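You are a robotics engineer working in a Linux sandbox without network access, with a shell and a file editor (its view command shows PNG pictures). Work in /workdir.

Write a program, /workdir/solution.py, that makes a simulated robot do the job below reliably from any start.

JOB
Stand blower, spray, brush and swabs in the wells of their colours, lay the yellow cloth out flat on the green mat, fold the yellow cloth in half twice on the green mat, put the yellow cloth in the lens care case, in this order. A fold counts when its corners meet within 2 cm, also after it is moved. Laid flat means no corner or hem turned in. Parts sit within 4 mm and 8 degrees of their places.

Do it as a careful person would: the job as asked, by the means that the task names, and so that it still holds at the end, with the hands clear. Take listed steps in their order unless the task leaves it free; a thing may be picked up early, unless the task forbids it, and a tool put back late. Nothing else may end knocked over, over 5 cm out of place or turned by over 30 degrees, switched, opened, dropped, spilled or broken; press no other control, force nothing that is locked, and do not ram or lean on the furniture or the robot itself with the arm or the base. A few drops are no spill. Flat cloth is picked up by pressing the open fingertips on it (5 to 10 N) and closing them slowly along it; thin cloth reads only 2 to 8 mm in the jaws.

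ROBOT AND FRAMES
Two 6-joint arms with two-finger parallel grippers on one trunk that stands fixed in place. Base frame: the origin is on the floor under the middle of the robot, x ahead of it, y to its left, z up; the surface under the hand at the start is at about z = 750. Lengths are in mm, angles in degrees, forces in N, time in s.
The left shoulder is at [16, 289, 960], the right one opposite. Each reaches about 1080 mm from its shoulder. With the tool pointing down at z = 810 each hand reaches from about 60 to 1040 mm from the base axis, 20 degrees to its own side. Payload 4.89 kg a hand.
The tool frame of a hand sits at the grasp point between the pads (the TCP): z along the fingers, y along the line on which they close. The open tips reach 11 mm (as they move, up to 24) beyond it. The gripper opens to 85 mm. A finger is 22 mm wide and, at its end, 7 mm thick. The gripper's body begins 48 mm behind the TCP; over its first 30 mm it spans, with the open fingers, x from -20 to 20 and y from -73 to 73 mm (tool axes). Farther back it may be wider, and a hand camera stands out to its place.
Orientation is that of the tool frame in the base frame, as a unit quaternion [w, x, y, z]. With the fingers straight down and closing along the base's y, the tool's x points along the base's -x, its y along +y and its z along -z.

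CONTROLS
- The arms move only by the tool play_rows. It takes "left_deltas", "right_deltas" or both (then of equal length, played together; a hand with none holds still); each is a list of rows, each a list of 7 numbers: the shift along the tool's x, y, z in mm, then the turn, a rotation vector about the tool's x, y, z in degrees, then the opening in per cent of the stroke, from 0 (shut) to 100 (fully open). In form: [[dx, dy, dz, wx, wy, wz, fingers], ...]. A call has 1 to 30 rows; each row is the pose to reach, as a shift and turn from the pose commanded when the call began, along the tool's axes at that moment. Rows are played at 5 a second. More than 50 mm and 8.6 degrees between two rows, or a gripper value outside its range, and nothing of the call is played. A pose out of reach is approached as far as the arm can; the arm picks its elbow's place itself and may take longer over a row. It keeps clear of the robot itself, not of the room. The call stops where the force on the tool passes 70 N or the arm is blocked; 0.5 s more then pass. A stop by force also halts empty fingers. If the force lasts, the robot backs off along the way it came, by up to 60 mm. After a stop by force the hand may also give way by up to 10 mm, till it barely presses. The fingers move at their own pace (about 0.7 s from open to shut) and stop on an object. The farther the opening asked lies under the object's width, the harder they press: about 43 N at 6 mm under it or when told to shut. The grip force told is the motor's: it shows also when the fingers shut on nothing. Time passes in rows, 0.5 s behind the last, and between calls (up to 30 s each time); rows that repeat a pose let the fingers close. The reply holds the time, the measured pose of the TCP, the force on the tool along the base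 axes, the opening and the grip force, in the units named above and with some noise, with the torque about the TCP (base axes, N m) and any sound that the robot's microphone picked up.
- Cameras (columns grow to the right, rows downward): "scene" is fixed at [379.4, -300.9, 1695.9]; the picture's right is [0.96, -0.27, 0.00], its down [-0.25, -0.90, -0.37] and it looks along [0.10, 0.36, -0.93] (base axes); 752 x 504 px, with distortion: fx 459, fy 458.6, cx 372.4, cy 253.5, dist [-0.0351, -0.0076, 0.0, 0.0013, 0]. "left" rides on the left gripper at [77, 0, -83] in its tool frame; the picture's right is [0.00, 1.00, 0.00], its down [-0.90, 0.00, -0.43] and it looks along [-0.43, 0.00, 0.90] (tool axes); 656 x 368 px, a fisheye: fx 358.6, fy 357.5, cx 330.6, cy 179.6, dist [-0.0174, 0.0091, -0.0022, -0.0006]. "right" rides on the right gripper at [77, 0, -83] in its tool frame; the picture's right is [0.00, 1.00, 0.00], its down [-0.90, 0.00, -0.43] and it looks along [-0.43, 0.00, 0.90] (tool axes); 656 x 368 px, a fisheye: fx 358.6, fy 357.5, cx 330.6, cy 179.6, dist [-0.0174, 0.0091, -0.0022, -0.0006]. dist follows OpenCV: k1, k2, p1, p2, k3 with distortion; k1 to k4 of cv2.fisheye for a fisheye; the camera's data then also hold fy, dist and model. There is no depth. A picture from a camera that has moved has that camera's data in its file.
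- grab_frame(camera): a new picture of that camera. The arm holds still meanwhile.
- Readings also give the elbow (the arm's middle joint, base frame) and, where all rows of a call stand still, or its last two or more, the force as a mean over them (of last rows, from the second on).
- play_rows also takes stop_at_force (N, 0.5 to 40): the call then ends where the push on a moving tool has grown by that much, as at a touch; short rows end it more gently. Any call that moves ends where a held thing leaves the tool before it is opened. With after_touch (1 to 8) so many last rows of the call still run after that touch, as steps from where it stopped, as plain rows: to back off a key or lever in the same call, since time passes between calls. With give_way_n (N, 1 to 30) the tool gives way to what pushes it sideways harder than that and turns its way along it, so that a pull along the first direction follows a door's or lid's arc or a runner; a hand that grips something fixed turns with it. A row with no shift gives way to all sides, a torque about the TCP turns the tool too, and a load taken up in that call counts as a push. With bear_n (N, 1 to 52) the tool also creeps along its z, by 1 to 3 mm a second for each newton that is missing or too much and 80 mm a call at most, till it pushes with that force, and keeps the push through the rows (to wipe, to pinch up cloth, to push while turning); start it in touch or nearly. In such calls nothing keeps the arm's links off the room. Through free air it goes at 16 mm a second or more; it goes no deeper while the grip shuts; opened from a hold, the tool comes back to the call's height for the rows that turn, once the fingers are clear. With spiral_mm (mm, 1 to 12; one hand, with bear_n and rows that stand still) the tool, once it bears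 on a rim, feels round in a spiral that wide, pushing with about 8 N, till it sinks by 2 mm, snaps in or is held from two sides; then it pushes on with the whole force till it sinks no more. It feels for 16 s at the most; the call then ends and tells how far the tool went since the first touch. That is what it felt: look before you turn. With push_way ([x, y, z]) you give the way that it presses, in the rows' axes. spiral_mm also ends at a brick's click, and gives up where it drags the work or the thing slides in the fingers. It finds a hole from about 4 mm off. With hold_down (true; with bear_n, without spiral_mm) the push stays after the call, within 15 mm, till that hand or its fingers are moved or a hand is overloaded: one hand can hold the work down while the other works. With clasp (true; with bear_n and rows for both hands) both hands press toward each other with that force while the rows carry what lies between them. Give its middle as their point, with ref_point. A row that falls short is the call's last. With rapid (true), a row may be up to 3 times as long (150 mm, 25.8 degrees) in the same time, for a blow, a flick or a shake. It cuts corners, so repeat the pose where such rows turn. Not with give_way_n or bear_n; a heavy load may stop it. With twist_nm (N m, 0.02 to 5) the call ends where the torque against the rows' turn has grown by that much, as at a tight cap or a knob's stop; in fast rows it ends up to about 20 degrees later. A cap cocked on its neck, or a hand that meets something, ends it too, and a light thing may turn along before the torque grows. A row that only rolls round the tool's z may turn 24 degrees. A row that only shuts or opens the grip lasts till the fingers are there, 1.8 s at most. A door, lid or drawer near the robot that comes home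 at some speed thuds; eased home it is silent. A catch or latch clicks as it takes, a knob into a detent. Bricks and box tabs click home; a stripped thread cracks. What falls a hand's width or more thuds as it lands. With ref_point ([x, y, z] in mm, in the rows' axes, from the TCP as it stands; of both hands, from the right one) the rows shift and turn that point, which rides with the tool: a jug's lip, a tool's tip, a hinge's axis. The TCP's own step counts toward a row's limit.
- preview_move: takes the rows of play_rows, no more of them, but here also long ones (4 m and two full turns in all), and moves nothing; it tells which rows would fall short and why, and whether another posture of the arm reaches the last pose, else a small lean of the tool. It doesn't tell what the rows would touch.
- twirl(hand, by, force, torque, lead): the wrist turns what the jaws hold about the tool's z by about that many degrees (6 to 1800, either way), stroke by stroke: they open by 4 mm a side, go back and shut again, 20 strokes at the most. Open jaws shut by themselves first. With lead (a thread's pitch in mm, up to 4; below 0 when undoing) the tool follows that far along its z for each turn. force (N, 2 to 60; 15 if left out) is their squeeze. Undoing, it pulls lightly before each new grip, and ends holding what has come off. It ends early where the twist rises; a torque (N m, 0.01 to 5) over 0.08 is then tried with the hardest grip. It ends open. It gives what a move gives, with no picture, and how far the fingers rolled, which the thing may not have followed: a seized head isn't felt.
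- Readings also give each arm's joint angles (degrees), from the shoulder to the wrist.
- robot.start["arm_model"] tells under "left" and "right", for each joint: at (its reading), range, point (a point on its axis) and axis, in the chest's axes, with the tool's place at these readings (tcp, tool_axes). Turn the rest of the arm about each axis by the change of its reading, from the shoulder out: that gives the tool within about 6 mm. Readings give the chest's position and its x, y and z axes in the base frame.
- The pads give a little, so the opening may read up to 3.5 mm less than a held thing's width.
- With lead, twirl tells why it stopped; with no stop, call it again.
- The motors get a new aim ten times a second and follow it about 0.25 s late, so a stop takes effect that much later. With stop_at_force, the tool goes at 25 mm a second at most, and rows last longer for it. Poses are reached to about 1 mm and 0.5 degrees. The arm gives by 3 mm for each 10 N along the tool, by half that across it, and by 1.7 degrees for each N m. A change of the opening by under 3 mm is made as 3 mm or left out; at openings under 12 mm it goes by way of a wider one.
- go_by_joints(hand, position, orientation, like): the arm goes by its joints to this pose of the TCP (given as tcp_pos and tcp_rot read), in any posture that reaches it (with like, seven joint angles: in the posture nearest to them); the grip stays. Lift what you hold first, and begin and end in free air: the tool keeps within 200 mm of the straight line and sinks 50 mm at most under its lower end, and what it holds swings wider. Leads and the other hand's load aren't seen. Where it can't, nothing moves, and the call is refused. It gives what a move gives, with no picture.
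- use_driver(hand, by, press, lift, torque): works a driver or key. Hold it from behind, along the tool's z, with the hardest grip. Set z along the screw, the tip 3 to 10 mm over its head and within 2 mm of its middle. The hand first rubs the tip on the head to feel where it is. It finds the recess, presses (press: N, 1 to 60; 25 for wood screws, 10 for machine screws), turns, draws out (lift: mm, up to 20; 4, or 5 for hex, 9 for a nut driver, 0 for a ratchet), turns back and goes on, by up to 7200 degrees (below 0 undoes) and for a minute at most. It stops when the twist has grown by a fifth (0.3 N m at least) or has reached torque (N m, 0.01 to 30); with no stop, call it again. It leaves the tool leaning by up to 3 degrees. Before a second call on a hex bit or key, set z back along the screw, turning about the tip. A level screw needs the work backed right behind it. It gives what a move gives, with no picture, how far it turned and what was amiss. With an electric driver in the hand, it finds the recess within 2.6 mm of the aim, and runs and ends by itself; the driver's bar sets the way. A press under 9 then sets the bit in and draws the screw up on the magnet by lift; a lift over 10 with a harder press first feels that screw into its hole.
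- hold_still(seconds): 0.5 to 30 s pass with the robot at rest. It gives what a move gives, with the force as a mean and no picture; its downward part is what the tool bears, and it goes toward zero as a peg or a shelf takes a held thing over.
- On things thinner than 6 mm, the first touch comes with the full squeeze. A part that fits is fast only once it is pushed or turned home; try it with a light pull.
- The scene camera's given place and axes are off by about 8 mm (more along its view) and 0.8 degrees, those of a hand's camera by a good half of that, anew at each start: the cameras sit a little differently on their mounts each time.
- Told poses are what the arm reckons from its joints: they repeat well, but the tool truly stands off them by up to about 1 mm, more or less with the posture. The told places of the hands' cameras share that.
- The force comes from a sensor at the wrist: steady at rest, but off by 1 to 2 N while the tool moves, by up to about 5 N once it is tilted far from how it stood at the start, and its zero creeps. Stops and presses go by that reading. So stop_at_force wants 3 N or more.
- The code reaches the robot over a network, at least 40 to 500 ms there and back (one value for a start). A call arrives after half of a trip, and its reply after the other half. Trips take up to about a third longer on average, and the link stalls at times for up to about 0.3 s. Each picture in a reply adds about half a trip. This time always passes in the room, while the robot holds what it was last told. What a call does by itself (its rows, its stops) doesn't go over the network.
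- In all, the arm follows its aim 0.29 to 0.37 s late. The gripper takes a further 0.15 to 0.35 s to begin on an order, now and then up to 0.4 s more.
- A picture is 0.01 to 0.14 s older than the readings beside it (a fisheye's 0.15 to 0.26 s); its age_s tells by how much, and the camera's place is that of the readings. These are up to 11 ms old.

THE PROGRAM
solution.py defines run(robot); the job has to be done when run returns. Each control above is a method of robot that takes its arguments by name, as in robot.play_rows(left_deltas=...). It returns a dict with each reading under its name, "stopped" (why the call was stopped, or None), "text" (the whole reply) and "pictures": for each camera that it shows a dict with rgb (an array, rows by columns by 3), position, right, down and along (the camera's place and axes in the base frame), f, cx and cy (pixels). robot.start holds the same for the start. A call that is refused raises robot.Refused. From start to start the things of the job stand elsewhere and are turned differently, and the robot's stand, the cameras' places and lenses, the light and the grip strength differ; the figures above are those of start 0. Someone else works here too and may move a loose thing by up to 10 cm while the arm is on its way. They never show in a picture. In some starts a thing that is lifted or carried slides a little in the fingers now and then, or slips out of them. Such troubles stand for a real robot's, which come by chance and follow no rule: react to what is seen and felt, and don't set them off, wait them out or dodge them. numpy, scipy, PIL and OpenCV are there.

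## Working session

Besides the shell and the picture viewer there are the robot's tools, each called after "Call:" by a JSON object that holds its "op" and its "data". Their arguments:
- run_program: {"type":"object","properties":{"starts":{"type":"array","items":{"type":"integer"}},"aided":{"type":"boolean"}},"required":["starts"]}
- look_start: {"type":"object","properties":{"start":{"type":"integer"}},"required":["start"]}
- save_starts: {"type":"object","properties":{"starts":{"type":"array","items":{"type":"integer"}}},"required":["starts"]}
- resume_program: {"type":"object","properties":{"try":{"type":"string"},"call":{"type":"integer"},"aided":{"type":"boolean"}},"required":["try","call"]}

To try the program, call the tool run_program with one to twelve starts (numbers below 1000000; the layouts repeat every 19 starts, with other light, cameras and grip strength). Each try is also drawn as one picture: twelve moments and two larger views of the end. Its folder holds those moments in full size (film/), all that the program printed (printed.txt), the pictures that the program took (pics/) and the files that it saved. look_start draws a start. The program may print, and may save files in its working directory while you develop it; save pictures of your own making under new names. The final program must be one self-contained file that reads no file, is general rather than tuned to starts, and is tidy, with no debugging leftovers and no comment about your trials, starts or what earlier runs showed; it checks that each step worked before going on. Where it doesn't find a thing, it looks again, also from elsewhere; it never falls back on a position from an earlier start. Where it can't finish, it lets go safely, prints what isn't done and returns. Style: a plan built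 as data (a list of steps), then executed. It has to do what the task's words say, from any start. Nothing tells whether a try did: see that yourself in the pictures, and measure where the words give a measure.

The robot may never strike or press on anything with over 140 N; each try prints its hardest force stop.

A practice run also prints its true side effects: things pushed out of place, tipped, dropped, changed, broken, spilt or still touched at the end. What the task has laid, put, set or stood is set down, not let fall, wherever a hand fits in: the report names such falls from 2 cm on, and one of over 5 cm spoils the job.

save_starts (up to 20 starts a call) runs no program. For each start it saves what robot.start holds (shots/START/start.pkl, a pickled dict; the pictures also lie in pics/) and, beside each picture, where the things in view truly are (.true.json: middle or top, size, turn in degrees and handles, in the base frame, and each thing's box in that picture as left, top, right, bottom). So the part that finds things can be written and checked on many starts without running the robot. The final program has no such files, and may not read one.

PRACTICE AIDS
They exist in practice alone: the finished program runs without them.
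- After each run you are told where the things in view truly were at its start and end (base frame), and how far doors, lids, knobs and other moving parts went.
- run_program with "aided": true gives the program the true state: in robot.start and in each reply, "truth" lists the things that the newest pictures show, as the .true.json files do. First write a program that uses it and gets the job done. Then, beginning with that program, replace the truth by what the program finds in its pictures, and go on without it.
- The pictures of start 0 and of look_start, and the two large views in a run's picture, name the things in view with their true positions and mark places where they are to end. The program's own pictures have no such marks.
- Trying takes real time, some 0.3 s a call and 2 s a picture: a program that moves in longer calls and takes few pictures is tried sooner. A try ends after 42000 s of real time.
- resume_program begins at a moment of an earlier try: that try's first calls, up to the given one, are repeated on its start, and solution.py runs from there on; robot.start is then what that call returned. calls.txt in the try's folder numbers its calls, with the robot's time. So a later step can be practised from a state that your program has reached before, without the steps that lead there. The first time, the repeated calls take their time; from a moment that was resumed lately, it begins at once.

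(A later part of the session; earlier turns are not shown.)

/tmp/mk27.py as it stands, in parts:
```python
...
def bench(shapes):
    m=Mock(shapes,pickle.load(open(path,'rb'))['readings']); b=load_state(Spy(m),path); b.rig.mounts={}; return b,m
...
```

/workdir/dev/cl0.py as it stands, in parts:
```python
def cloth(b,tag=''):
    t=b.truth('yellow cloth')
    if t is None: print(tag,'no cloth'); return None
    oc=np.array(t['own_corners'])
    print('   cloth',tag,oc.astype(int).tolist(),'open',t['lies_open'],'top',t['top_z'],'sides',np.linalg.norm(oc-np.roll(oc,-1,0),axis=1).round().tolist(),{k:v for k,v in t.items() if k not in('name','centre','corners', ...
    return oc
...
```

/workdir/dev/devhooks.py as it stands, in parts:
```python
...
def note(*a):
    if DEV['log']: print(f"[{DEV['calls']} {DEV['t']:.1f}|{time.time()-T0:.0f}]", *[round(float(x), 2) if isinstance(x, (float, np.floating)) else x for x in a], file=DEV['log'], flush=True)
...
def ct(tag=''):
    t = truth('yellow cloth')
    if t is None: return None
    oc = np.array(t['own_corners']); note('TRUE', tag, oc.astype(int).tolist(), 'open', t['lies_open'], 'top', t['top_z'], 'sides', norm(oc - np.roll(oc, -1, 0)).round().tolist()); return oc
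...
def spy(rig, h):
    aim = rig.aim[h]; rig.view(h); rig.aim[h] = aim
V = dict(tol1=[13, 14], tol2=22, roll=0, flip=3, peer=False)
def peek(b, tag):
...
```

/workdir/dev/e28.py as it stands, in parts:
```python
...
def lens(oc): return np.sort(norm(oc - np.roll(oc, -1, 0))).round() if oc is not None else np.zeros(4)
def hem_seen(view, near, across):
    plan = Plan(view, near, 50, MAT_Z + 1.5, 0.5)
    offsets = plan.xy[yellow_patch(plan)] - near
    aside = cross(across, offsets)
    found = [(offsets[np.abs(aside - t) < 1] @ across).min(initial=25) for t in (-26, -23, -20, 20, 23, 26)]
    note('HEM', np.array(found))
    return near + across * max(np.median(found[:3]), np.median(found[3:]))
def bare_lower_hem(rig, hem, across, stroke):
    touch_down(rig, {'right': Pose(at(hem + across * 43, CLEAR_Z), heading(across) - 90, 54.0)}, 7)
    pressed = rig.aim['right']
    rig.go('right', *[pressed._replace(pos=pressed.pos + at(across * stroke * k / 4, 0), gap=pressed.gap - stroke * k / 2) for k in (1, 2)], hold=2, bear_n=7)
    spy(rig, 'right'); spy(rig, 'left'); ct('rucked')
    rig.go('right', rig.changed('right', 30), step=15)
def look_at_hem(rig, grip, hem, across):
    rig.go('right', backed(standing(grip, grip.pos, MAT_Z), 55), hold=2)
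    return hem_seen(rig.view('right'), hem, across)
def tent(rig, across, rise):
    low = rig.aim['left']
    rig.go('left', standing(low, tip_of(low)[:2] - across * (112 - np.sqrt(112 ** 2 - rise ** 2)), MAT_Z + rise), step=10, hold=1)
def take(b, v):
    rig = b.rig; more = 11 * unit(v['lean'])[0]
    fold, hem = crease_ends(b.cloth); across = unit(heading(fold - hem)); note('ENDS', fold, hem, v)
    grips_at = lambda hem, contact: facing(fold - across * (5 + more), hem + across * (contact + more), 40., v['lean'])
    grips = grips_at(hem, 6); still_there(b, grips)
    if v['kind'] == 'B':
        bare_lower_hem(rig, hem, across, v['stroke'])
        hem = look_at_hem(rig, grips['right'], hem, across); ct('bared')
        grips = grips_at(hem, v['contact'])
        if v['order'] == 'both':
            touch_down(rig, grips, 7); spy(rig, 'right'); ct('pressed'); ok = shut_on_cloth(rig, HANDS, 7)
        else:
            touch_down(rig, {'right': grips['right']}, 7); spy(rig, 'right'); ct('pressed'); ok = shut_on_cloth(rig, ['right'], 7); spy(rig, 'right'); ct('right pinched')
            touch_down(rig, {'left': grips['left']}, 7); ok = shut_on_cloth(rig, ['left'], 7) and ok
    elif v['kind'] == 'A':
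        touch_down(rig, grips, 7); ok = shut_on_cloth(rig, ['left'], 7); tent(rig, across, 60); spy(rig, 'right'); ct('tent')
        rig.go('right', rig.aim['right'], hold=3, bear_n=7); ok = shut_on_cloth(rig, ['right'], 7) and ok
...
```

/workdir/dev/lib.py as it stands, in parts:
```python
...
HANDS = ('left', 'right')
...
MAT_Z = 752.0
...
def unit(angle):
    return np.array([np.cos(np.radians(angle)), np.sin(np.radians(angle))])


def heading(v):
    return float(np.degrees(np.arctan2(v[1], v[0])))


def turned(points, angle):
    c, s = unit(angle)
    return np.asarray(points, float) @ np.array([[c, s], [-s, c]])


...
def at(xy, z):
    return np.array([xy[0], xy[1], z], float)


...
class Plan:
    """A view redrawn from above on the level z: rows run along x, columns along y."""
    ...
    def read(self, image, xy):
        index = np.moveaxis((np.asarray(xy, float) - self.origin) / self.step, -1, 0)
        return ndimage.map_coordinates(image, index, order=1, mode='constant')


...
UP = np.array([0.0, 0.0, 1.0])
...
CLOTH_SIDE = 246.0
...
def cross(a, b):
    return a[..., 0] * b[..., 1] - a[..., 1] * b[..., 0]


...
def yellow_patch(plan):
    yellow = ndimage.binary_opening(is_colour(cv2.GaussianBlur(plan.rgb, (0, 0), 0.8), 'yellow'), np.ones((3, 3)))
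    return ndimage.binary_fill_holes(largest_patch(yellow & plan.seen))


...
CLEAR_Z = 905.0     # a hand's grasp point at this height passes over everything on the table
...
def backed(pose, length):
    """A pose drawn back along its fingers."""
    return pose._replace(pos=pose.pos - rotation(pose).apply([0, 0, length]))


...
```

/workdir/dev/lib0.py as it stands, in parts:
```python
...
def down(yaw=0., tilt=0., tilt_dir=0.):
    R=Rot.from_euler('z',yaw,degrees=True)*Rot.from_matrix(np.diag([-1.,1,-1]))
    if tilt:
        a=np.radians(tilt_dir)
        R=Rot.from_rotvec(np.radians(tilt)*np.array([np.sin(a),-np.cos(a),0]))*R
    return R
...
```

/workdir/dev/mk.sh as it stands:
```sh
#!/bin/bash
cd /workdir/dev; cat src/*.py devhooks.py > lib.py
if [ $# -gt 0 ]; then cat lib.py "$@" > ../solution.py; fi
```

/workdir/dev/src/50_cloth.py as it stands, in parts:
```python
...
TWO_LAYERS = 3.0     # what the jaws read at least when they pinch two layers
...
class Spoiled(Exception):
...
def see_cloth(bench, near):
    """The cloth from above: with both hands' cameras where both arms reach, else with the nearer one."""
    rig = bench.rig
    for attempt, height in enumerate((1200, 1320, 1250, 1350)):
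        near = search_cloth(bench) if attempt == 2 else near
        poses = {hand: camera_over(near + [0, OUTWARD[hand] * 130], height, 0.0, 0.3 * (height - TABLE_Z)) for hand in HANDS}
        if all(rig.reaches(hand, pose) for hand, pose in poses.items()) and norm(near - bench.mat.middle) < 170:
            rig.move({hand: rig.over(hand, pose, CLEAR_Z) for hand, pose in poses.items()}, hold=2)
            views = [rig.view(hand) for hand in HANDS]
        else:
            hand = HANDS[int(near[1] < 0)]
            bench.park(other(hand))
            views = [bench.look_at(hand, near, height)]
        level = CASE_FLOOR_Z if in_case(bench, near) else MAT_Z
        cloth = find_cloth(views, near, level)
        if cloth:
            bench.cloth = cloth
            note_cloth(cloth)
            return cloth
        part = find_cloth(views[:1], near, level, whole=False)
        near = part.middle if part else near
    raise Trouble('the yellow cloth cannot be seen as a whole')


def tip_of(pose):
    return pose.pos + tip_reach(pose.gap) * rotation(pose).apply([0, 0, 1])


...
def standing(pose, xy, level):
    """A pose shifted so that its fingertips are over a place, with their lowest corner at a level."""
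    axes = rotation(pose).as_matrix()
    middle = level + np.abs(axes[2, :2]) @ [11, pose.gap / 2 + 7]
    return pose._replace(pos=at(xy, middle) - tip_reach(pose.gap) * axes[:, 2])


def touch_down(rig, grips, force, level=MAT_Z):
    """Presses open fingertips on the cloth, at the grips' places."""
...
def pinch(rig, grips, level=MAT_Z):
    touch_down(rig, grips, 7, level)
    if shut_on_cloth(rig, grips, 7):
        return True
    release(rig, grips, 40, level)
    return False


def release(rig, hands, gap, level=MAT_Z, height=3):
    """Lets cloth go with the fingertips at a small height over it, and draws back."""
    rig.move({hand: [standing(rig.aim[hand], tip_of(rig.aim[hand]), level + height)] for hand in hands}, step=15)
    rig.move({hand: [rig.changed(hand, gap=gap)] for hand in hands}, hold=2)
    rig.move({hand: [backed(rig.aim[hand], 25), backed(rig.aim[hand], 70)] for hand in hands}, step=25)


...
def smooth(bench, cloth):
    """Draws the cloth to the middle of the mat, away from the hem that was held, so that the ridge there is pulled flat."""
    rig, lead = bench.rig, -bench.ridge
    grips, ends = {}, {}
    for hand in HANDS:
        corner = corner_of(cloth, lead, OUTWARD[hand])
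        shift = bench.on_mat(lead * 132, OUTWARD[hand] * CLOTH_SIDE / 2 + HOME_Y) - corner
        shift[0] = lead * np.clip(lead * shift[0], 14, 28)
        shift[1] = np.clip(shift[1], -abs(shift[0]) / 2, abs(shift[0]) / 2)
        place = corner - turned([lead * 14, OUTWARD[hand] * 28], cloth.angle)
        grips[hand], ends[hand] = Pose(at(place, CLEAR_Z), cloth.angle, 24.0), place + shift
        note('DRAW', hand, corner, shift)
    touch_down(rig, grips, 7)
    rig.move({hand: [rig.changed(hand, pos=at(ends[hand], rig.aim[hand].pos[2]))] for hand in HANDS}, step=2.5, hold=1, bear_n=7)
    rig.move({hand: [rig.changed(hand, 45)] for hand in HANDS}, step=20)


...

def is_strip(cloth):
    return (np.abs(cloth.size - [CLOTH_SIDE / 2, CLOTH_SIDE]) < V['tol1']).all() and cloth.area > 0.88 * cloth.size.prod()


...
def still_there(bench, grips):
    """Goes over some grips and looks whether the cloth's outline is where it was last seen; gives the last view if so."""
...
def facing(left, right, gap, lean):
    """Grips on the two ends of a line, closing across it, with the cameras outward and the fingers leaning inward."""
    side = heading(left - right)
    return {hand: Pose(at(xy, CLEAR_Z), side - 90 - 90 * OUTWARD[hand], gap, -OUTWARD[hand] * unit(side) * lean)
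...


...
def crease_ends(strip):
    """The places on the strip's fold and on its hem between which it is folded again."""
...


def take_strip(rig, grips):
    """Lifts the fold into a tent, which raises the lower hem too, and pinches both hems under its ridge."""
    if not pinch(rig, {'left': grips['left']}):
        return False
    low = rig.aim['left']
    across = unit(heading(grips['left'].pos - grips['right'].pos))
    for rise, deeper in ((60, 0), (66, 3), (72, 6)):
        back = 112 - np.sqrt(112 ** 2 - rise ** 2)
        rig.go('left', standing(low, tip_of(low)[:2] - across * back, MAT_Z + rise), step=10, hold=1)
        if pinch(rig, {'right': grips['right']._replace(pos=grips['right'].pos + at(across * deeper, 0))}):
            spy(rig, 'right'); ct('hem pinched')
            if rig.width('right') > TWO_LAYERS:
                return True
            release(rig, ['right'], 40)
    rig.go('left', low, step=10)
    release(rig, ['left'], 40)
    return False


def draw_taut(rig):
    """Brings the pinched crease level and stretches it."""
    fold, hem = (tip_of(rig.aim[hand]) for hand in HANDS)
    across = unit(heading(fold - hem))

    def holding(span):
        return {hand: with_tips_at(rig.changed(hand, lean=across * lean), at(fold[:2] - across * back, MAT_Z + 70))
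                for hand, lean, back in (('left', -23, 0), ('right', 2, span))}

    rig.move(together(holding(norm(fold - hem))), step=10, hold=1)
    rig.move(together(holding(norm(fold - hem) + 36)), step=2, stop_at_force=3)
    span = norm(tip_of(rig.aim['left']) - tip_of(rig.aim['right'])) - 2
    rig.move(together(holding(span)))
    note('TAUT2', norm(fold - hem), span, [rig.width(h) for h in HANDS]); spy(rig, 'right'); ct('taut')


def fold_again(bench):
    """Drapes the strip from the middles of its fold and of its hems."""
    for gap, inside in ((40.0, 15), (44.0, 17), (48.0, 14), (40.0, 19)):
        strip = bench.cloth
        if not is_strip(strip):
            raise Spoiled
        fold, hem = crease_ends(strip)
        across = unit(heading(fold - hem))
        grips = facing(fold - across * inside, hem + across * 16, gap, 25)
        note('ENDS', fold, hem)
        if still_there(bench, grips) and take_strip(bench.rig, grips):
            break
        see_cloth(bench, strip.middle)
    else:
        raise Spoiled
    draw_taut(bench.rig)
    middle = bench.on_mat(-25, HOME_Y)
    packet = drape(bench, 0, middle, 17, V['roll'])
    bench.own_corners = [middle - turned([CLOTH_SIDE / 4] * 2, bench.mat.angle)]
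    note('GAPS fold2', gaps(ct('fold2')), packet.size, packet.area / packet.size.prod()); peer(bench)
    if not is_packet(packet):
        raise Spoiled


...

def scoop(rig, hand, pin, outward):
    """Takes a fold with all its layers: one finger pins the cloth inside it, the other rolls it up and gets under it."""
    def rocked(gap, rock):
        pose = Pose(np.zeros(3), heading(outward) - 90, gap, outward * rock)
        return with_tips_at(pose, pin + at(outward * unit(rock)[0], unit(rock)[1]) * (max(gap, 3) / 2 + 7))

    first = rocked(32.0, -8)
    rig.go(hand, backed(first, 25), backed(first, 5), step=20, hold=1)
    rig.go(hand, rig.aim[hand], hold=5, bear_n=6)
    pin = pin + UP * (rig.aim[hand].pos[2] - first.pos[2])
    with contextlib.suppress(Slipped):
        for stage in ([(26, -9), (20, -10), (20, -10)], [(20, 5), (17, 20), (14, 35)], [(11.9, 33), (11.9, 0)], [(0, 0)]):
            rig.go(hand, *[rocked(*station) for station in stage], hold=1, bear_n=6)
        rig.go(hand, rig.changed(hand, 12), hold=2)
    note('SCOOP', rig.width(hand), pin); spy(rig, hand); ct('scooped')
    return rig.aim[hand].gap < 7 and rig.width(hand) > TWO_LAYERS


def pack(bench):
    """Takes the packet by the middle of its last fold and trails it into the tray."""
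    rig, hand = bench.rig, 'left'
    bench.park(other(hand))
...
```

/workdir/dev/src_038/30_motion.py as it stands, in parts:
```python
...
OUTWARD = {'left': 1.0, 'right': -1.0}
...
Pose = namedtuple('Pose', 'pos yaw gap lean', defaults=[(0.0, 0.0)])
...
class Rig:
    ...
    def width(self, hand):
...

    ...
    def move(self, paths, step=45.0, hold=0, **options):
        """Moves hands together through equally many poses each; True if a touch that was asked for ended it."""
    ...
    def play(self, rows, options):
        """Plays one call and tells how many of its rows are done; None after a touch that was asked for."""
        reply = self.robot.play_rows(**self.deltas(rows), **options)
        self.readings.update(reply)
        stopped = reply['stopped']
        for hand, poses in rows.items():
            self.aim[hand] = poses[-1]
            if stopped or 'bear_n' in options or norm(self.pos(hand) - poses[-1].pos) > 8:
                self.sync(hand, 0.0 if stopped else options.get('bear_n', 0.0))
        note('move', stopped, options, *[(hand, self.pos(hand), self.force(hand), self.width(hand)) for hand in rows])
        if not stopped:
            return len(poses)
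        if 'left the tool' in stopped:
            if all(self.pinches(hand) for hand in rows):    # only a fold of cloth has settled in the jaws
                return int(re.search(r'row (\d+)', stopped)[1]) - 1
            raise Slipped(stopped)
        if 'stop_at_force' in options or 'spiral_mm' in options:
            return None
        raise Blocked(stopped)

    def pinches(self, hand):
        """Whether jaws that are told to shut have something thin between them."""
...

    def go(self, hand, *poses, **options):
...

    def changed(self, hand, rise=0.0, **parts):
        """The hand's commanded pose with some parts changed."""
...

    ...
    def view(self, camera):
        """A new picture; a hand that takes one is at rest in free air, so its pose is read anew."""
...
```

```bash
cd /workdir/runs; for f in 038_start*; do awk '/ENDS/{p=1} /GAPS fold2/{print; p=0} /SETBACK/{p=0} p' $f/log.txt | grep -E 'ENDS|PINCH|TRUE hem|TAUT2|TRUE taut|GAPS fold2|view' | sed -E 's/^\[([0-9]+) [^]]*\]/\1/; s/\[\[.*\]\] open [0-9.]+//; s/ENDS.*/ENDS/; s/view (.).*/v\1/' | tr '\n' ';' | sed "s/^/${f#038_start}: /" | cut -c1-520; echo; done
```

```text
190: 152 ENDS;154 vl;155 vr;160 PINCH [2.9] [2.9];166 PINCH [4.9] [3.2];167 vr;167 TRUE hem pinched  top 833.0 sides [161.0, 25.0, 201.0, 16.0];170 TAUT2 85.58 91.79 [2.9, 3.2];171 vr;171 TRUE taut  top 854.0 sides [106.0, 29.0, 148.0, 18.0];174 vr;179 vl;180 vr;180 GAPS fold2 [24, 11, 16, 33, 39, 6] [142.86 125.2 ] 0.92;

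191: 178 ENDS;180 vl;181 vr;186 PINCH [4.3] [4.1];192 PINCH [4.1] [4.1];193 vr;193 TRUE hem pinched  top 827.0 sides [16.0, 179.0, 10.0, 201.0];196 TAUT2 85.78 95.24 [4.1, 4.1];197 vr;197 TRUE taut  top 847.0 sides [16.0, 120.0, 13.0, 144.0];201 vr;206 vl;207 vr;207 GAPS fold2 [16, 30, 8, 17, 11, 23] [139.7  127.94] 0.93;

192: 200 ENDS;202 vl;203 vr;208 PINCH [3.6] [3.1];214 PINCH [0.0] [0.0];223 PINCH [1.7] [1.7];224 vr;224 TRUE hem pinched  top 835.0 sides [5.0, 208.0, 14.0, 200.0];242 vl;243 vr;327 ENDS;329 vl;330 vr;335 PINCH [2.9] [2.9];341 PINCH [2.4] [2.4];342 vr;342 TRUE hem pinched  top 827.0 sides [1.0, 221.0, 7.0, 213.0];351 PINCH [1.9] [1.9];352 vr;352 TRUE hem pinched  top 833.0 sides [5.0, 215.0, 8.0, 208.0];361 PINCH [2.9] [2.9];362 vr;362 TRUE hem pinched  top 839.0 sides [15.0, 200.0, 12.0, 178.0];371 vl;372 vr;

193: 263 ENDS;265 vl;266 vr;271 PINCH [3.6] [3.1];277 PINCH [4.0] [4.0];278 vr;278 TRUE hem pinched  top 828.0 sides [9.0, 199.0, 16.0, 179.0];281 TAUT2 86.06 95.33 [3.1, 4.0];282 vr;282 TRUE taut  top 848.0 sides [10.0, 145.0, 19.0, 123.0];286 vr;291 vl;292 vr;292 GAPS fold2 [25, 26, 18, 11, 25, 20] [142.72 125.12] 0.93;

195: 194 ENDS;196 vl;197 vr;202 PINCH [7.6] [1.6];208 PINCH [2.4] [2.4];209 vr;209 TRUE hem pinched  top 823.0 sides [181.0, 14.0, 215.0, 21.0];218 PINCH [2.4] [2.4];219 vr;219 TRUE hem pinched  top 827.0 sides [169.0, 18.0, 209.0, 25.0];228 PINCH [3.2] [2.8];229 vr;229 TRUE hem pinched  top 830.0 sides [133.0, 27.0, 186.0, 29.0];238 vl;239 vr;317 ENDS;319 vl;320 vr;325 PINCH [3.6] [3.6];331 PINCH [4.0] [3.6];332 vr;332 TRUE hem pinched  top 826.0 sides [213.0, 3.0, 213.0, 4.0];335 TAUT2 86.92 105.3 [3.6, 3.6];336 

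196: 185 ENDS;187 vl;188 vr;193 PINCH [3.5] [2.7];199 PINCH [3.5] [3.5];200 vr;200 TRUE hem pinched  top 827.0 sides [207.0, 6.0, 215.0, 4.0];203 TAUT2 85.04 96.59 [2.7, 3.5];204 vr;204 TRUE taut  top 835.0 sides [147.0, 8.0, 155.0, 3.0];207 vr;212 vl;213 vr;213 GAPS fold2 [17, 8, 3, 9, 17, 7] [129.   130.61] 0.97;

199: 220 ENDS;222 vl;223 vr;228 PINCH [3.3] [3.3];234 PINCH [3.6] [3.6];235 vr;235 TRUE hem pinched  top 827.0 sides [18.0, 175.0, 20.0, 208.0];238 TAUT2 85.93 95.08 [3.3, 3.6];239 vr;239 TRUE taut  top 851.0 sides [18.0, 114.0, 21.0, 147.0];243 vr;248 vl;249 vr;249 GAPS fold2 [24, 34, 17, 17, 22, 22] [143.36 126.62] 0.93;

200: 191 ENDS;193 vl;194 vr;199 PINCH [3.5] [3.5];205 PINCH [4.5] [3.8];206 vr;206 TRUE hem pinched  top 827.0 sides [212.0, 5.0, 214.0, 3.0];209 TAUT2 86.31 104.67 [3.5, 3.8];210 vr;210 TRUE taut  top 838.0 sides [155.0, 4.0, 153.0, 5.0];213 vr;218 vl;219 vr;219 GAPS fold2 [16, 8, 3, 9, 17, 9] [132.77 126.98] 0.98;

201: 225 ENDS;227 vl;228 vr;233 PINCH [3.2] [2.9];239 PINCH [4.4] [4.4];240 vr;240 TRUE hem pinched  top 830.0 sides [20.0, 163.0, 10.0, 186.0];243 TAUT2 87.56 90.89 [2.9, 4.4];244 vr;244 TRUE taut  top 853.0 sides [19.0, 105.0, 9.0, 117.0];248 vr;253 vl;254 vr;254 GAPS fold2 [22, 14, 3, 19, 21, 12] [135.64 125.52] 0.95;

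204: 191 ENDS;193 vl;194 vr;199 PINCH [2.9] [2.3];205 PINCH [8.4] [8.4];206 vr;206 TRUE hem pinched  top 833.0 sides [183.0, 20.0, 212.0, 11.0];209 TAUT2 87.0 104.79 [2.3, 8.4];210 vr;210 TRUE taut  top 848.0 sides [115.0, 69.0, 207.0, 36.0];213 vr;218 vl;219 vr;219 GAPS fold2 [17, 103, 100, 118, 115, 19] [172.82 154.46] 0.74;

206: 218 ENDS;220 vl;221 vr;226 PINCH [2.9] [2.9];232 PINCH [4.0] [4.0];233 vr;233 TRUE hem pinched  top 829.0 sides [15.0, 178.0, 4.0, 195.0];236 TAUT2 84.65 103.53 [2.9, 4.0];237 vr;237 TRUE taut  top 848.0 sides [21.0, 116.0, 26.0, 154.0];240 vr;245 vl;246 vr;246 GAPS fold2 [20, 34, 7, 16, 22, 37] [143.65 126.37] 0.92;

208: 176 ENDS;178 vl;179 vr;184 PINCH [2.7] [2.4];190 PINCH [2.4] [2.4];191 vr;191 TRUE hem pinched  top 829.0 sides [210.0, 13.0, 229.0, 9.0];200 PINCH [2.4] [2.4];201 vr;201 TRUE hem pinched  top 835.0 sides [208.0, 12.0, 227.0, 13.0];210 PINCH [2.0] [2.0];211 vr;211 TRUE hem pinched  top 841.0 sides [206.0, 11.0, 222.0, 13.0];220 vl;221 vr;
```

```bash
cd /workdir/dev; cp -r src src_041; python3 - <<'E'
import re
p='src/50_cloth.py'; s=open(p).read()
a=s.index('def take_strip('); b=s.index('def draw_taut(')
s=s[:a]+'''def hem_seen(view, near, across):
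    """Where the strip's hem lies, on both sides of the ridge that ends there."""
    plan = Plan(view, near, 50, MAT_Z + 1.5, 0.5)
    offsets = plan.xy[yellow_patch(plan)] - near
    aside = cross(across, offsets)
    depths = [(offsets[np.abs(aside - t) < 1] @ across).min(initial=25) for t in (-26, -23, -20, 20, 23, 26)]
    note('HEM', np.array(depths))
    return near + across * (np.median(depths[:3]) + np.median(depths[3:])) / 2


def take_hems(rig, grip, hem, across, outside):
    """Lifts the pinched fold into a tent and takes both hems by its ridge, with the fingers on the mat just outside them."""
    low = rig.aim['left']
    rig.move({'left': [standing(low, tip_of(low)[:2] - across * 17, MAT_Z + 60)],
              'right': [backed(standing(grip, grip.pos, MAT_Z), 55)]}, step=10, hold=2)
    place = hem_seen(rig.view('right'), hem, across) + across * (10 - outside); ct('tent')
    taken = pinch(rig, {'right': grip._replace(pos=at(place, CLEAR_Z))})
    spy(rig, 'right'); ct('hem pinched'); note('TAKEN', taken, outside, rig.width('right'))
    if taken and rig.width('right') > TWO_LAYERS:
        return True
    rig.go('left', low, step=10)
    release(rig, HANDS if taken else ['left'], 40)
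    return False


def stretch(rig, strip):
    """Presses on both ends of the strip and draws them apart, which takes the pleats out of it."""
    along, half = unit(strip.angle + 90), strip.size[1] / 2
    touch_down(rig, facing(strip.middle + along * (half - 33), strip.middle - along * (half - 33), 64.0, 20), 7)
    stroke = at(along * (CLOTH_SIDE / 2 - half + 10), 0)
    rig.move({hand: [rig.changed(hand, pos=rig.aim[hand].pos + OUTWARD[hand] * stroke)] for hand in HANDS}, step=3, hold=1, bear_n=7)
    rig.move({hand: [rig.changed(hand, 45)] for hand in HANDS}, step=20)


'''+s[b:]
a=s.index("    for gap, inside in ((40.0, 15)"); b=s.index("    draw_taut(bench.rig)\n")
s=s[:a]+'''    rig = bench.rig
    for inside, outside in V['fold2']:
        strip = bench.cloth
        if not is_strip(strip):
            raise Spoiled
        fold, hem = crease_ends(strip)
        across = unit(heading(fold - hem))
        grips = facing(fold - across * inside, hem + across * 16, 40.0, 25)
        note('ENDS', fold, hem)
        if still_there(bench, grips) and pinch(rig, {'left': grips['left']}):
            if take_hems(rig, grips['right'], hem, across, outside):
                break
            strip = see_cloth(bench, strip.middle)
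            if not is_strip(strip, 45):
                raise Spoiled
            stretch(rig, strip)
        see_cloth(bench, strip.middle)
    else:
        raise Spoiled
'''+s[b:].replace("draw_taut(bench.rig)","draw_taut(rig)").replace("V['roll']","25")
s=s.replace('''def is_strip(cloth):
    return (np.abs(cloth.size - [CLOTH_SIDE / 2, CLOTH_SIDE]) < V['tol1']).all() and cloth.area > 0.88 * cloth.size.prod()''',
'''def is_strip(cloth, allowance=0):
    return ((np.abs(cloth.size - [CLOTH_SIDE / 2, CLOTH_SIDE]) < 14 + allowance).all()
            and cloth.area > (0.88 - allowance / 500) * cloth.size.prod())''')
s=s.replace('''turned([lead * 14, OUTWARD[hand] * 28], cloth.angle)
        grips[hand], ends[hand] = Pose(at(place, CLEAR_Z), cloth.angle, 24.0)''','''turned([lead * 14, OUTWARD[hand] * 32], cloth.angle)
        grips[hand], ends[hand] = Pose(at(place, CLEAR_Z), cloth.angle, 36.0)''')
s=s.replace('''    with contextlib.suppress(Slipped):
        for stage in ([(26, -9), (20, -10), (20, -10)], [(20, 5), (17, 20), (14, 35)], [(11.9, 33), (11.9, 0)], [(0, 0)]):
            rig.go(hand, *[rocked(*station) for station in stage], hold=1, bear_n=6)
        rig.go(hand, rig.changed(hand, 12), hold=2)
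    note('SCOOP', rig.width(hand), pin); spy(rig, hand); ct('scooped')
    return rig.aim[hand].gap < 7 and rig.width(hand) > TWO_LAYERS
''','''    for stage in ([(26, -9), (20, -10), (20, -10)], [(20, 5), (17, 20), (14, 35)], [(11.9, 33), (11.9, 0)], [(0, 0)]):
        rig.go(hand, *[rocked(*station) for station in stage], hold=1, bear_n=6)
    low = rig.aim[hand]
    with contextlib.suppress(Slipped):
        rig.go(hand, rig.changed(hand, 12, pos=low.pos - at(outward * 5, 0)), hold=2)
        note('SCOOP', rig.width(hand), pin); spy(rig, hand); ct('scooped')
        if 0.3 < rig.width(hand) <= TWO_LAYERS:
            grip_deeper(rig, hand, low._replace(pos=low.pos - at(outward * 16, 0)), outward)
    return rig.width(hand) > TWO_LAYERS and rig.pinches(hand)
''')
s=s.replace('''def scoop(rig''','''def grip_deeper(rig, hand, low, outward):
    """Draws a fold that is held by its outer layer up into a ridge, and takes it again lower down."""
    rig.go(hand, low._replace(pos=low.pos + UP * V['regrip'][0]), step=6, hold=1); spy(rig, hand)
    gap = V['regrip'][1]
    wide = low._replace(pos=low.pos + at(outward * (gap / 2 - 7), 0), gap=gap)
    rig.go(hand, wide._replace(pos=wide.pos + UP * V['regrip'][0]), hold=2)
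    rig.go(hand, wide._replace(pos=wide.pos + UP * 2), step=8, hold=1); spy(rig, hand)
    rig.go(hand, low._replace(pos=low.pos - at(outward * 7, 0)), hold=1, bear_n=4)
    rig.go(hand, rig.changed(hand, 12), hold=2)
    note('REGRIP', rig.width(hand)); spy(rig, hand); ct('regripped')


def scoop(rig''')
open(p,'w').write(s)
p='src/30_motion.py'; s=open(p).read()
s=s.replace('''            if all(self.pinches(hand) for hand in rows):    # only a fold of cloth has settled in the jaws
''','''            pressing = 'bear_n' in options and 'spiral_mm' not in options
            if pressing or all(self.pinches(hand) for hand in rows):    # only a fold of cloth has settled in the jaws
''')
open(p,'w').write(s)
p='devhooks.py'; s=open(p).read()
s=s.replace("V = dict(tol1=[13, 14], tol2=22, roll=0, flip=3, peer=False)","V = dict(tol2=22, flip=3, peer=False, fold2=((15, 5), (17, 3), (14, 7), (19, 1)), regrip=(18, 16.0))")
open(p,'w').write(s)
E
cat e27.py; cat /tmp/mk27.py; sed -n 1,200p mock.py | head -80
```

```text
def lenient(f):
    def g(b):
        try: f(b)
        except Exception as e:
            note('TROUBLE', e, traceback.format_exc()[-500:]); print('trouble', e)
            if f is lay_flat and not is_flat(see_cloth(b, b.cloth.middle), 14): raise
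            if f is not lay_flat: clear_hands(b)
    return g
class Late(BaseException): pass
_play = Rig.play
def _timed(s, rows, options):
    if time.time() - T0 > 5600: raise Late
    return _play(s, rows, options)
Rig.play = _timed
def run(robot):
    global FLAT_ROUNDS, ITEM_TRIES
    b = Bench(Spy(robot)); V.update(tol1=[20, 22], tol2=35, roll=25 * (START % 2), flip=3 if START // 2 % 2 else -3, peer=True); note('V', V); FLAT_ROUNDS = 10; ITEM_TRIES = 5
    plan = [s._replace(action=lenient(s.action)) if 1 <= k <= 7 else s for k, s in enumerate(PLAN)]
    try: print(len(execute(b, plan)), 'left'); b.park(*HANDS)
    except Late: note('LATE'); print('late')
    except BaseException: note(traceback.format_exc()); print('exception')
import sys; sys.argv=['x','191']; sys.path.insert(0,'/workdir/dev')
from mock import *
import shutil
exec(open('/workdir/dev/e27.py').read(), lib.__dict__)
path='/workdir/runs/007_start64/state_room.pkl'
def bench(shapes):
    m=Mock(shapes,pickle.load(open(path,'rb'))['readings']); b=load_state(Spy(m),path); b.rig.mounts={}; return b,m
lib.locate_case=lambda bench,hand,view=None: bench.case
lib.find_case=lambda *a: None
lib.TWO_LAYERS=1.5
def stage(f,shapes,pushes=()):
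    b,m=bench(shapes); pushes=list(pushes); di=lib.smooth
    def d(*a): di(*a); m.shapes=pushes.pop(0)
    lib.smooth=d
    if f is not lay_flat: see_cloth(b,shapes[0].mean(0))
    f(b); lib.smooth=di; print('done',f.__name__,round(DEV['t']),end='; '); shutil.copy('log.txt',f'log_{f.__name__}.txt'); return b
for roll,flip in ((0,3),(25,-3)):
    V.update(roll=roll,flip=flip,peer=True)
    stage(lay_flat,[rec('007_start64/v117'),rec('007_start49/v161'),box_corners([564,2],[232,246],2)],[[box_corners([545,2],[246,246],1)]])
    stage(fold_once,[box_corners([545,2],[246,246],1),box_corners([545,6],[128,246],35)])
    stage(fold_again,[box_corners([545,6],[128,246],35),box_corners([520,-4],[126,126],1)])
    b,m=bench([0]); tray=on_case(b.case,TRAY_MIDDLE)
    b=stage(pack,[box_corners([520,-4],[126,126],1),box_corners(tray,[126,126],b.case.angle)])
b,m=bench([box_corners([545,2],[246,246],1)]); see_cloth(b,np.array([545,2.]))
dab(b,b.cloth,box_corner(b.cloth,1,1))
roll_aside(b,'left',ITEMS[2],Sight(np.array([600,100,763.]),np.array([1.,0,0])),90); print(finger_rooms(b,Pose(np.array([600,100,780.]),0,42.)))
import sys, os; sys.path.insert(0,'/workdir'); sys.path.insert(0,'/workdir/dev')
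os.makedirs('/tmp/mock_start%s'%(sys.argv[1] if len(sys.argv)>1 else 0),exist_ok=True); os.chdir('/tmp/mock_start%s'%(sys.argv[1] if len(sys.argv)>1 else 0))
import lib; from lib import *
st=pickle.load(open('/workdir/shots/7/start.pkl','rb'))
CAM=np.array([[0,1,0],[-.9026,0,-.4305],[-.4305,0,.9026]]).T
class Mock:
    class Refused(Exception): pass
    def __init__(s,shapes,readings):
        s.start={**st,**readings}; s.r={k:v for k,v in s.start.items() if k!='pictures'}; s.shapes=shapes; s.t=0; s.held=False
    def pose(s,h):
        w,x,y,z=s.r[h+'_tcp_rot']; return np.array(s.r[h+'_tcp_pos'],float),Rot.from_quat([x,y,z,w])
    def play_rows(s,**k):
        stopped=None
        for h in HANDS:
            rows=k.get(h+'_deltas')
            if not rows: continue
            assert 1<=len(rows)<=30
            p,R=s.pose(h); last=(np.zeros(3),Rot.identity())
            if 'stop_at_force' in k: rows=rows[:max(len(rows)//5,1)]; stopped='touch'
            for r in rows:
                q=Rot.from_rotvec(r[3:6],degrees=True)
                assert norm(r[:3]-last[0])<=50 and np.degrees((last[1].inv()*q).magnitude())<=8.6,(r,last)
                last=(np.array(r[:3]),q)
            p=p+R.apply(last[0]); R=R*last[1]; g=rows[-1][6]*.85
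            if 'bear_n' in k: p[2]=777
            if p[2]<772: print('LOW',h,p)
            if g==0: s.held=True
            if g>0 and s.held and s.r[h+'_width']<3: s.held=False; s.shapes=s.shapes[1:] or s.shapes
            x,y,z,w=R.as_quat(); s.r.update({h+'_tcp_pos':p.tolist(),h+'_tcp_rot':[w,x,y,z],h+'_width':max(g,2.)})
        s.t+=len(k.get("left_deltas") or k["right_deltas"])*.2+.7
        return {**s.r,'stopped':stopped,'text':'','time_s':s.t}
    def grab_frame(s,camera):
        pic=dict(st['pictures'][camera])
        if camera!='scene':
            p,R=s.pose(camera); pic['position']=p+R.apply([77,0,-83]); A=R.as_matrix()@CAM
            pic['right'],pic['down'],pic['along']=A.T
        v=View(pic); H,W=v.rgb.shape[:2]; px=np.stack(np.meshgrid(np.arange(W),np.arange(H)),-1).reshape(-1,2)
        xy=v.on_level(px,754); im=np.zeros((H*W,3),np.uint8)+[110,50,35]
        im[box_distance(xy,[544,10],MAT_SIZE)<0]=[70,140,95]
        poly=s.shapes[0]
        if s.held and len(s.shapes)==3: poly=box_corners([545,55],[124,150],2)
        im=im.reshape(H,W,3).astype(np.uint8)
        if len(poly)==4: poly=np.concatenate([np.linspace(a,b,30) for a,b in zip(poly,np.roll(poly,-1,0))])
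        uv=v.project(np.column_stack([poly,np.full(len(poly),754)])); uv=uv[uv[:,0]>-999]
        if len(uv): cv2.fillPoly(im,[np.int32(uv*16)],(230,185,50),shift=4)
        pic['rgb']=im
        return {'pictures':{camera:pic},'time_s':s.t}
def rec(n):
    d=pickle.load(open(f'/workdir/runs/{n}_right.pkl','rb')); t=[x for x in d['truth'] if x['name']=='yellow cloth'][0]; m=[x for x in d['truth'] if x['name']=='green mat'][0]
    return find_cloth([View(d['pic'],d['mount'])],t['centre'][:2]).outline[::2]-m['top'][:2]+[544,10]
if __name__=='__main__':
    shapes=[rec('007_start64/v106'),rec('007_start64/v117'),rec('007_start49/v161'),rec('007_start73/v178'),rec('007_start64/v137')+[0,20],box_corners([545,5],[124,246],2),box_corners([545,66],[128,130],2),box_corners([550,290],[128,130],-19)]
    path='/workdir/runs/007_start64/state_room.pkl'
    b=load_state(Spy(Mock(shapes,pickle.load(open(path,'rb'))['readings'])),path); b.rig.mounts={}
    lib.locate_case=lambda bench,hand,view=None: bench.case
    for f in (lay_flat,fold_once,fold_again,pack): f(b); print('done',f.__name__,DEV['t'])
    hang_out(b,b.cloth,0); b.cloth=see_cloth(b,b.cloth.middle); give_up_hold(b); print(search_cloth(b))
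```

```bash
cd /workdir/dev; cat src/40_items.py | sed -n 1,330p
```

```text
# ---------------------------------------------------------------- the work place

CLEAR_Z = 905.0     # a hand's grasp point at this height passes over everything on the table
ITEM_TRIES = 8


class Bench:
    """The robot and what is known of the things before it."""

    def __init__(self, robot):
        self.rig = Rig(robot)
        self.mat = None
        self.case = None
        self.case_home = None
        self.loose = {}     # item name -> where it stands on the table
        self.stood = []     # the items in their wells
        self.heap = np.zeros((0, 2))
        self.cloth = None
        self.ridge = 0      # which hem of the cloth was held last: 1 the far one, -1 the near one
        self.own_corners = []   # where the corners of the folded cloth lie
        self.busy = None    # the hand that carries something

    def on_mat(self, x, y):
        return self.mat.middle + turned([x, y], self.mat.angle)

    def idle_gap(self, hand):
        return self.rig.aim[hand].gap if hand == self.busy else OPEN

    def rest_pose(self, hand):
        return Pose(np.array([340.0, OUTWARD[hand] * 520, 1030.0]), 0.0, self.idle_gap(hand))

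    def park(self, *hands):
        rig = self.rig
        away = [hand for hand in hands if norm(rig.aim[hand].pos - self.rest_pose(hand).pos) > 10]
        if away:
            rig.move({hand: rig.over(hand, self.rest_pose(hand), CLEAR_Z) for hand in away})

    def within_reach(self, hand, pose):
        """A pose, drawn toward the shoulder as far as needed."""
        for _ in range(40):
            if self.rig.reaches(hand, pose):
                break
            pose = pose._replace(pos=pose.pos + at(unit(heading(self.rig.shoulder[hand] - pose.pos)), 0) * 10)
        return pose

    def look(self, hand, pose):
        pose = pose._replace(gap=self.idle_gap(hand))
        self.rig.go(hand, *self.rig.over(hand, pose, CLEAR_Z), hold=2)
        return self.rig.view(hand)

    def look_at(self, hand, xy, height, yaw=0.0):
        """A view with a place in the middle of the part of the picture that the fingers leave free."""
        return self.look(hand, self.within_reach(hand, camera_over(xy, height, yaw, 0.3 * (height - TABLE_Z))))

    def overview(self):
        """Views of the whole work place, from the scene camera and from both hands."""
        rig = self.rig
        self.park(*HANDS)
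        views = [rig.view('scene')]
        for hand in HANDS:
            views.append(self.look_at(hand, self.on_mat(0, OUTWARD[hand] * 280), 1150))
        return views


def survey(bench):
    """Finds the mat, measures how the cameras sit, then finds the case, the items and the cloth."""
    rig = bench.rig
    start_views = [View(picture) for picture in rig.robot.start['pictures'].values()]
    bench.park(*HANDS)
    shots = [('scene', rig.picture('scene'))]
    ahead = np.array([600.0, 0.0])
    mat = find_mat([View(shots[0][1])], ahead, 500) or find_mat(start_views, ahead, 500)
    for hand in HANDS:
        if mat is None:
            mat = find_mat([bench.look_at(hand, ahead + [0, OUTWARD[hand] * 100], 1250)], ahead, 500)
            bench.park(hand)
    if mat is None:
        raise Trouble('the green mat is not in sight')
    bench.mat = mat
    for yaw, height, back in ((80, 1010, 90), (0, 1100, 130), (-80, 1050, 110)):
        rig.move({hand: [camera_over(bench.on_mat(-40, OUTWARD[hand] * 240), height, OUTWARD[hand] * yaw, back)]
                  for hand in HANDS}, hold=2)
        shots += [(hand, rig.picture(hand)) for hand in HANDS]
    rig.mounts, misses = fit_mounts(shots, mat.middle)
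    note('mounts', rig.mounts, len(misses), np.median(misses))
    views = [View(picture, rig.mounts[name]) for name, picture in shots]
    bench.mat = find_mat(views, mat.middle, 300) or mat
    bench.case = find_case(views[:1] + views[1::2], bench.on_mat(0, 250), 300)
    if bench.case is None:
        locate_case(bench, 'left')
    take_stock(bench, views[:1] + views[2::2], bench.on_mat(0, -280), 300)


def take_stock(bench, views, near, half):
    """Notes where the loose items and the cloth are."""
    for item in ITEMS:
        if item not in bench.stood:
            place = find_item(views, item, near, half, exclude=lambda xy: in_case(bench, xy))
            if place is not None:
                bench.loose[item.name] = place
    plan = Plan(views[0], near, half, TABLE_Z + 15, 10.0)
    bench.heap = plan.xy[largest_patch(is_colour(plan.rgb, 'yellow'))]


def in_case(bench, xy):
    return box_distance(xy, bench.case.middle, CASE_SIZE, bench.case.angle) < 8


def locate_case(bench, hand, view=None):
    """Finds the case again: in a given view, then from above, then from everywhere."""
    near = bench.case.middle if bench.case else bench.on_mat(0, 250)
    case = view and find_case([view], near, 130)
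    case = case or find_case([bench.look_at(hand, near, 1100)], near, 200)
    case = case or find_case(bench.overview(), bench.on_mat(0, 200), 450)
    if not case:
        raise Trouble('the lens care case is not in sight')
    bench.case = case
    return case


# ---------------------------------------------------------------- standing the items

def obstacles(bench, but=None):
    """Places, radii and top heights of what stands about."""
    things = [(bench.loose[i.name], i.width / 2, TABLE_Z + item_height(i))
              for i in ITEMS if i.name in bench.loose and i is not but]
    things += [(on_case(bench.case, i.well), i.width / 2, CASE_FLOOR_Z + item_height(i)) for i in bench.stood]
    return things


def hand_clearance(bench, xy, yaw, but=None):
    """The room between a low hand (fingers, knuckles and camera) and the things that stand about."""
    room = [min(box_distance(place, xy, (34, 136), yaw), box_distance(place, xy - unit(yaw) * 70, (50, 40), yaw) + 25) - radius
            for place, radius, _ in obstacles(bench, but)]
    return min(room, default=100.0)


def grasp_yaw(bench, hand, item, place, liked):
    def merit(yaw):
        tips = place + np.outer([-1, 1], unit(yaw + 90)) * (item.width / 2 + 16)
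        cloth = min(norm(bench.heap[:, None] - tips).min(initial=30.0), 30)
        return min(hand_clearance(bench, place, yaw, item), 25) + 0.4 * cloth - 0.02 * abs(yaw - liked)
    return max(bench.rig.bearing(hand, place) + np.arange(-140, 141, 10), key=merit)


def carry_path(bench, item, start, goal):
    """Poses that take an item from one pose to another, as low as the things on the way allow."""
    count = int(max(norm(goal.pos[:2] - start.pos[:2]) / 15, 1)) + 1
    poses = [between(start, goal, share) for share in np.linspace(0, 1, count + 1)]
    xy = np.array([pose.pos[:2] for pose in poses])
    foot = np.full(len(xy), MAT_Z + 12)
    foot[box_distance(xy, bench.case.middle, CASE_SIZE, bench.case.angle) < 45] = CASE_TOP_Z + 14
    if len(bench.heap):
        foot[norm(xy[:, None] - bench.heap).min(axis=1) < item.width / 2 + 12] = TABLE_Z + 70
    for place, radius, top in obstacles(bench, item):
        for k, pose in enumerate(poses):
            if norm(xy[k] - place) < radius + item.width / 2 + 8 or \
                    box_distance(place, xy[k], (30, item.width + 24), pose.yaw) < radius + 4:
                foot[k] = max(foot[k], top + 10)
            elif box_distance(place, xy[k], (40, 140), pose.yaw) < radius + 6:
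                foot[k] = max(foot[k], top - item.grip_height - 5)
    foot = ndimage.maximum_filter1d(foot, 3)
    foot = np.max(foot - 15 * np.abs(np.arange(len(xy))[:, None] - np.arange(len(xy))), axis=1)
    lifted = [pose._replace(pos=at(pose.pos, z + item.grip_height)) for pose, z in zip(poses, foot)]
    bends = [k for k in range(len(xy)) if k in (0, len(xy) - 1) or abs(foot[k - 1] - 2 * foot[k] + foot[k + 1]) > 1]
    return [lifted[k] for k in bends] + [goal]


def holds(rig, hand, item):
    return -4.5 < rig.width(hand) - item.width < 7


def backed(pose, length):
    """A pose drawn back along its fingers."""
    return pose._replace(pos=pose.pos - rotation(pose).apply([0, 0, length]))


def seize(bench, hand, item, grip):
    """Goes on to a grip and shuts the fingers on an item; False if they meet something or miss it."""
    rig = bench.rig
    if not rig.go(hand, grip, step=5, stop_at_force=5):
        rig.go(hand, grip._replace(gap=item.width + 6), grip._replace(gap=item.width - 7), hold=1)
        if holds(rig, hand, item):
            bench.loose.pop(item.name, None)
            bench.busy = hand
            return True
    rig.go(hand, rig.changed(hand, gap=grip.gap), backed(grip, 70))
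    return False


def let_go(bench, hand, item):
    """Opens the fingers round an item and draws them clear of it."""
    rig, bench.busy = bench.rig, None
    loose = rig.changed(hand, gap=min(item.width + 24, 60))
    rig.go(hand, loose, hold=2)
    rig.go(hand, backed(loose, item_height(item) - item.grip_height + 35), step=15)


def put_down(bench, hand, item):
    """Lowers the held item till it touches, and lets go."""
    bench.rig.go(hand, bench.rig.changed(hand, -45), step=4, stop_at_force=4)
    let_go(bench, hand, item)


def set_down(bench, hand, item):
    """Stands the held item on a free place of the mat; it may hang lower in the fingers than it was taken."""
    rig, place = bench.rig, free_spot(bench, item)
    above = rig.changed(hand, pos=at(place, MAT_Z + item.grip_height + 10))
    rig.go(hand, *[pose._replace(pos=pose.pos + 25 * UP) for pose in carry_path(bench, item, rig.aim[hand], above)], step=30)
    put_down(bench, hand, item)
    bench.loose[item.name] = place


def room_at(bench, item, xy):
    """How far a place is from the other things."""
    return min(*[norm(xy - place) - radius for place, radius, _ in obstacles(bench, item)],
               box_distance(xy, bench.case.middle, CASE_SIZE, bench.case.angle) + 20,
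               norm(bench.heap - xy).min(initial=200.0) + 20)


def mat_places(bench):
    return [bench.on_mat(x - 10, y - 20) for x, y in grid((80, 20), (100, 20))]


def free_spot(bench, item):
    """A place on the mat, clear of other things, that both hands reach."""
    places = [xy for xy in mat_places(bench) if all(bench.rig.reaches(h, Pose(at(xy, CLEAR_Z), 0.0, OPEN), 25) for h in HANDS)]
    return max(places, key=lambda xy: min(room_at(bench, item, xy), 95) - 0.05 * norm(xy - bench.on_mat(-40, -60)))


def nearest_hand(bench, xy):
    return min(HANDS, key=lambda hand: norm(xy - bench.rig.shoulder[hand][:2]))


def tug_cloth_off(bench, hand, item):
    """Draws the cloth a little away from an item that it touches."""
    rig, place = bench.rig, bench.loose[item.name]
    view = bench.look(hand, camera_over(place, 1030, rig.yaws(hand, place, heading(bench.heap.mean(axis=0) - place), 360)[0], 12))
    plan = Plan(view, place, 150, TABLE_Z + 25, 2.0)
    yellow = ndimage.binary_opening(is_colour(plan.rgb, 'yellow'), np.ones((3, 3)))
    note('cloth gap', norm(plan.xy[yellow] - place).min(initial=99.0) - item.width / 2)
    if norm(plan.xy[yellow] - place).min(initial=99.0) > item.width / 2 + 8:
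        return
    inner = plan.xy[ndimage.binary_erosion(yellow, iterations=7)]
    for xy in sorted(inner, key=lambda xy: abs(norm(xy - place) - 55))[:400:10]:
        end = xy + unit(heading(bench.heap.mean(axis=0) - place)) * 45
        for yaw in rig.yaws(hand, xy, heading(place - xy), 45):
            if all(hand_clearance(bench, p, yaw) > 12 and rig.reaches(hand, Pose(at(p, CLEAR_Z), yaw, 0.0)) for p in (xy, end)):
                if pinch(rig, {hand: Pose(at(xy, CLEAR_Z), yaw, 40.0)}):
                    rig.go(hand, rig.changed(hand, pos=at(end, rig.aim[hand].pos[2] + 10)), step=8)
                    release(rig, [hand], 44)
                return


def pick_item(bench, hand, item, liked_yaw):
    """Takes an upright item from the table; False if it is not standing where it was last seen, or is missed."""
    rig = bench.rig
    gap = item.width + 24
    if norm(bench.heap - bench.loose[item.name]).min(initial=99.0) < item.width / 2 + 25:
        tug_cloth_off(bench, hand, item)
    place, height = bench.loose[item.name], CLEAR_Z
    for _ in range(5):
        yaw = grasp_yaw(bench, hand, item, place, liked_yaw) if height == CLEAR_Z else rig.aim[hand].yaw
        pose = Pose(at(place, height), yaw, gap)
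        if not rig.reaches(hand, pose):
            return False
        rig.go(hand, *(rig.over(hand, pose, CLEAR_Z) if height == CLEAR_Z else [pose]), hold=2)
        view = rig.view(hand)
        seen = find_item([view], item, place, 130, exclude=lambda xy: in_case(bench, xy))
        if seen is None or norm(seen - place) < 15 and not stands_at(view, item, at(seen, TABLE_Z), bench.case, 15):
            del bench.loose[item.name]
            return False
        shift, place = norm(seen - place), seen
        bench.loose[item.name] = place
        if height < CLEAR_Z and shift < 4:
            rig.go(hand, pose._replace(pos=at(place, height)))
            return seize(bench, hand, item, rig.changed(hand, pos=at(place, TABLE_Z + item.grip_height)))
        height = CLEAR_Z if shift > 15 else TABLE_Z + item_height(item) + tip_reach(gap) + 8
    return False


def well_poses(bench, hand, item):
    """Where the hand holds an item to look at its well, and where the item then stands in it."""
    well = on_case(bench.case, item.well)
    for yaw in (*bench.rig.yaws(hand, well, bench.case.angle + 180, 360), *bench.rig.yaws(hand, well, bench.case.angle, 360)):
        across = unit(bench.case.angle + 90)
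        looking = Pose(at(well - 45 * across, CASE_TOP_Z + 18 + item.grip_height), yaw, item.width - 7)
        seated = looking._replace(pos=at(well, CASE_FLOOR_Z + item.grip_height))
        if all(bench.rig.reaches(hand, p._replace(pos=at(p.pos, CLEAR_Z + 20))) for p in (looking, seated)):
            return looking, seated
    return None


def lower_into(rig, hand, mouth):
    """Lowers an item from 9 mm over its well, feeling round the rim if it catches; True once it is in."""
    def depth():
        return mouth.pos[2] - 9 - rig.pos(hand)[2]

    rig.go(hand, mouth._replace(pos=at(mouth.pos, rig.aim[hand].pos[2])), mouth, step=15, hold=1)
    rig.go(hand, mouth._replace(pos=mouth.pos - [0, 0, 38]), step=3, stop_at_force=5)
    caught = depth()
    note('depth', caught)
    if caught > 11:
        return True
    rig.go(hand, rig.aim[hand], hold=2, bear_n=9, spiral_mm=5)
    note('spiral', depth(), rig.pos(hand) - mouth.pos)
    return depth() > min(caught + 9, 11)


def put_in_well(bench, hand, item, allowance):
    """Stands the held item in its well; False if it had to be put down elsewhere."""
    rig = bench.rig
    empty = [i for i in ITEMS if i not in bench.stood]
    for _ in range(3):
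        poses = well_poses(bench, hand, item)
        if poses is None:
            break
        looking, seated = poses
        rig.go(hand, *carry_path(bench, item, rig.aim[hand], looking), step=35, hold=2)
        view = rig.view(hand)
        slide = slid_by(view, item, rig.pos(hand) - item.grip_height * UP, bench.case, allowance)
        if slide is None:
            break
        case = find_well(view, bench.case, item, empty)
        if case is None:
            rig.go(hand, rig.changed(hand, 170), hold=2)
            locate_case(bench, hand, rig.view(hand))
            continue
```

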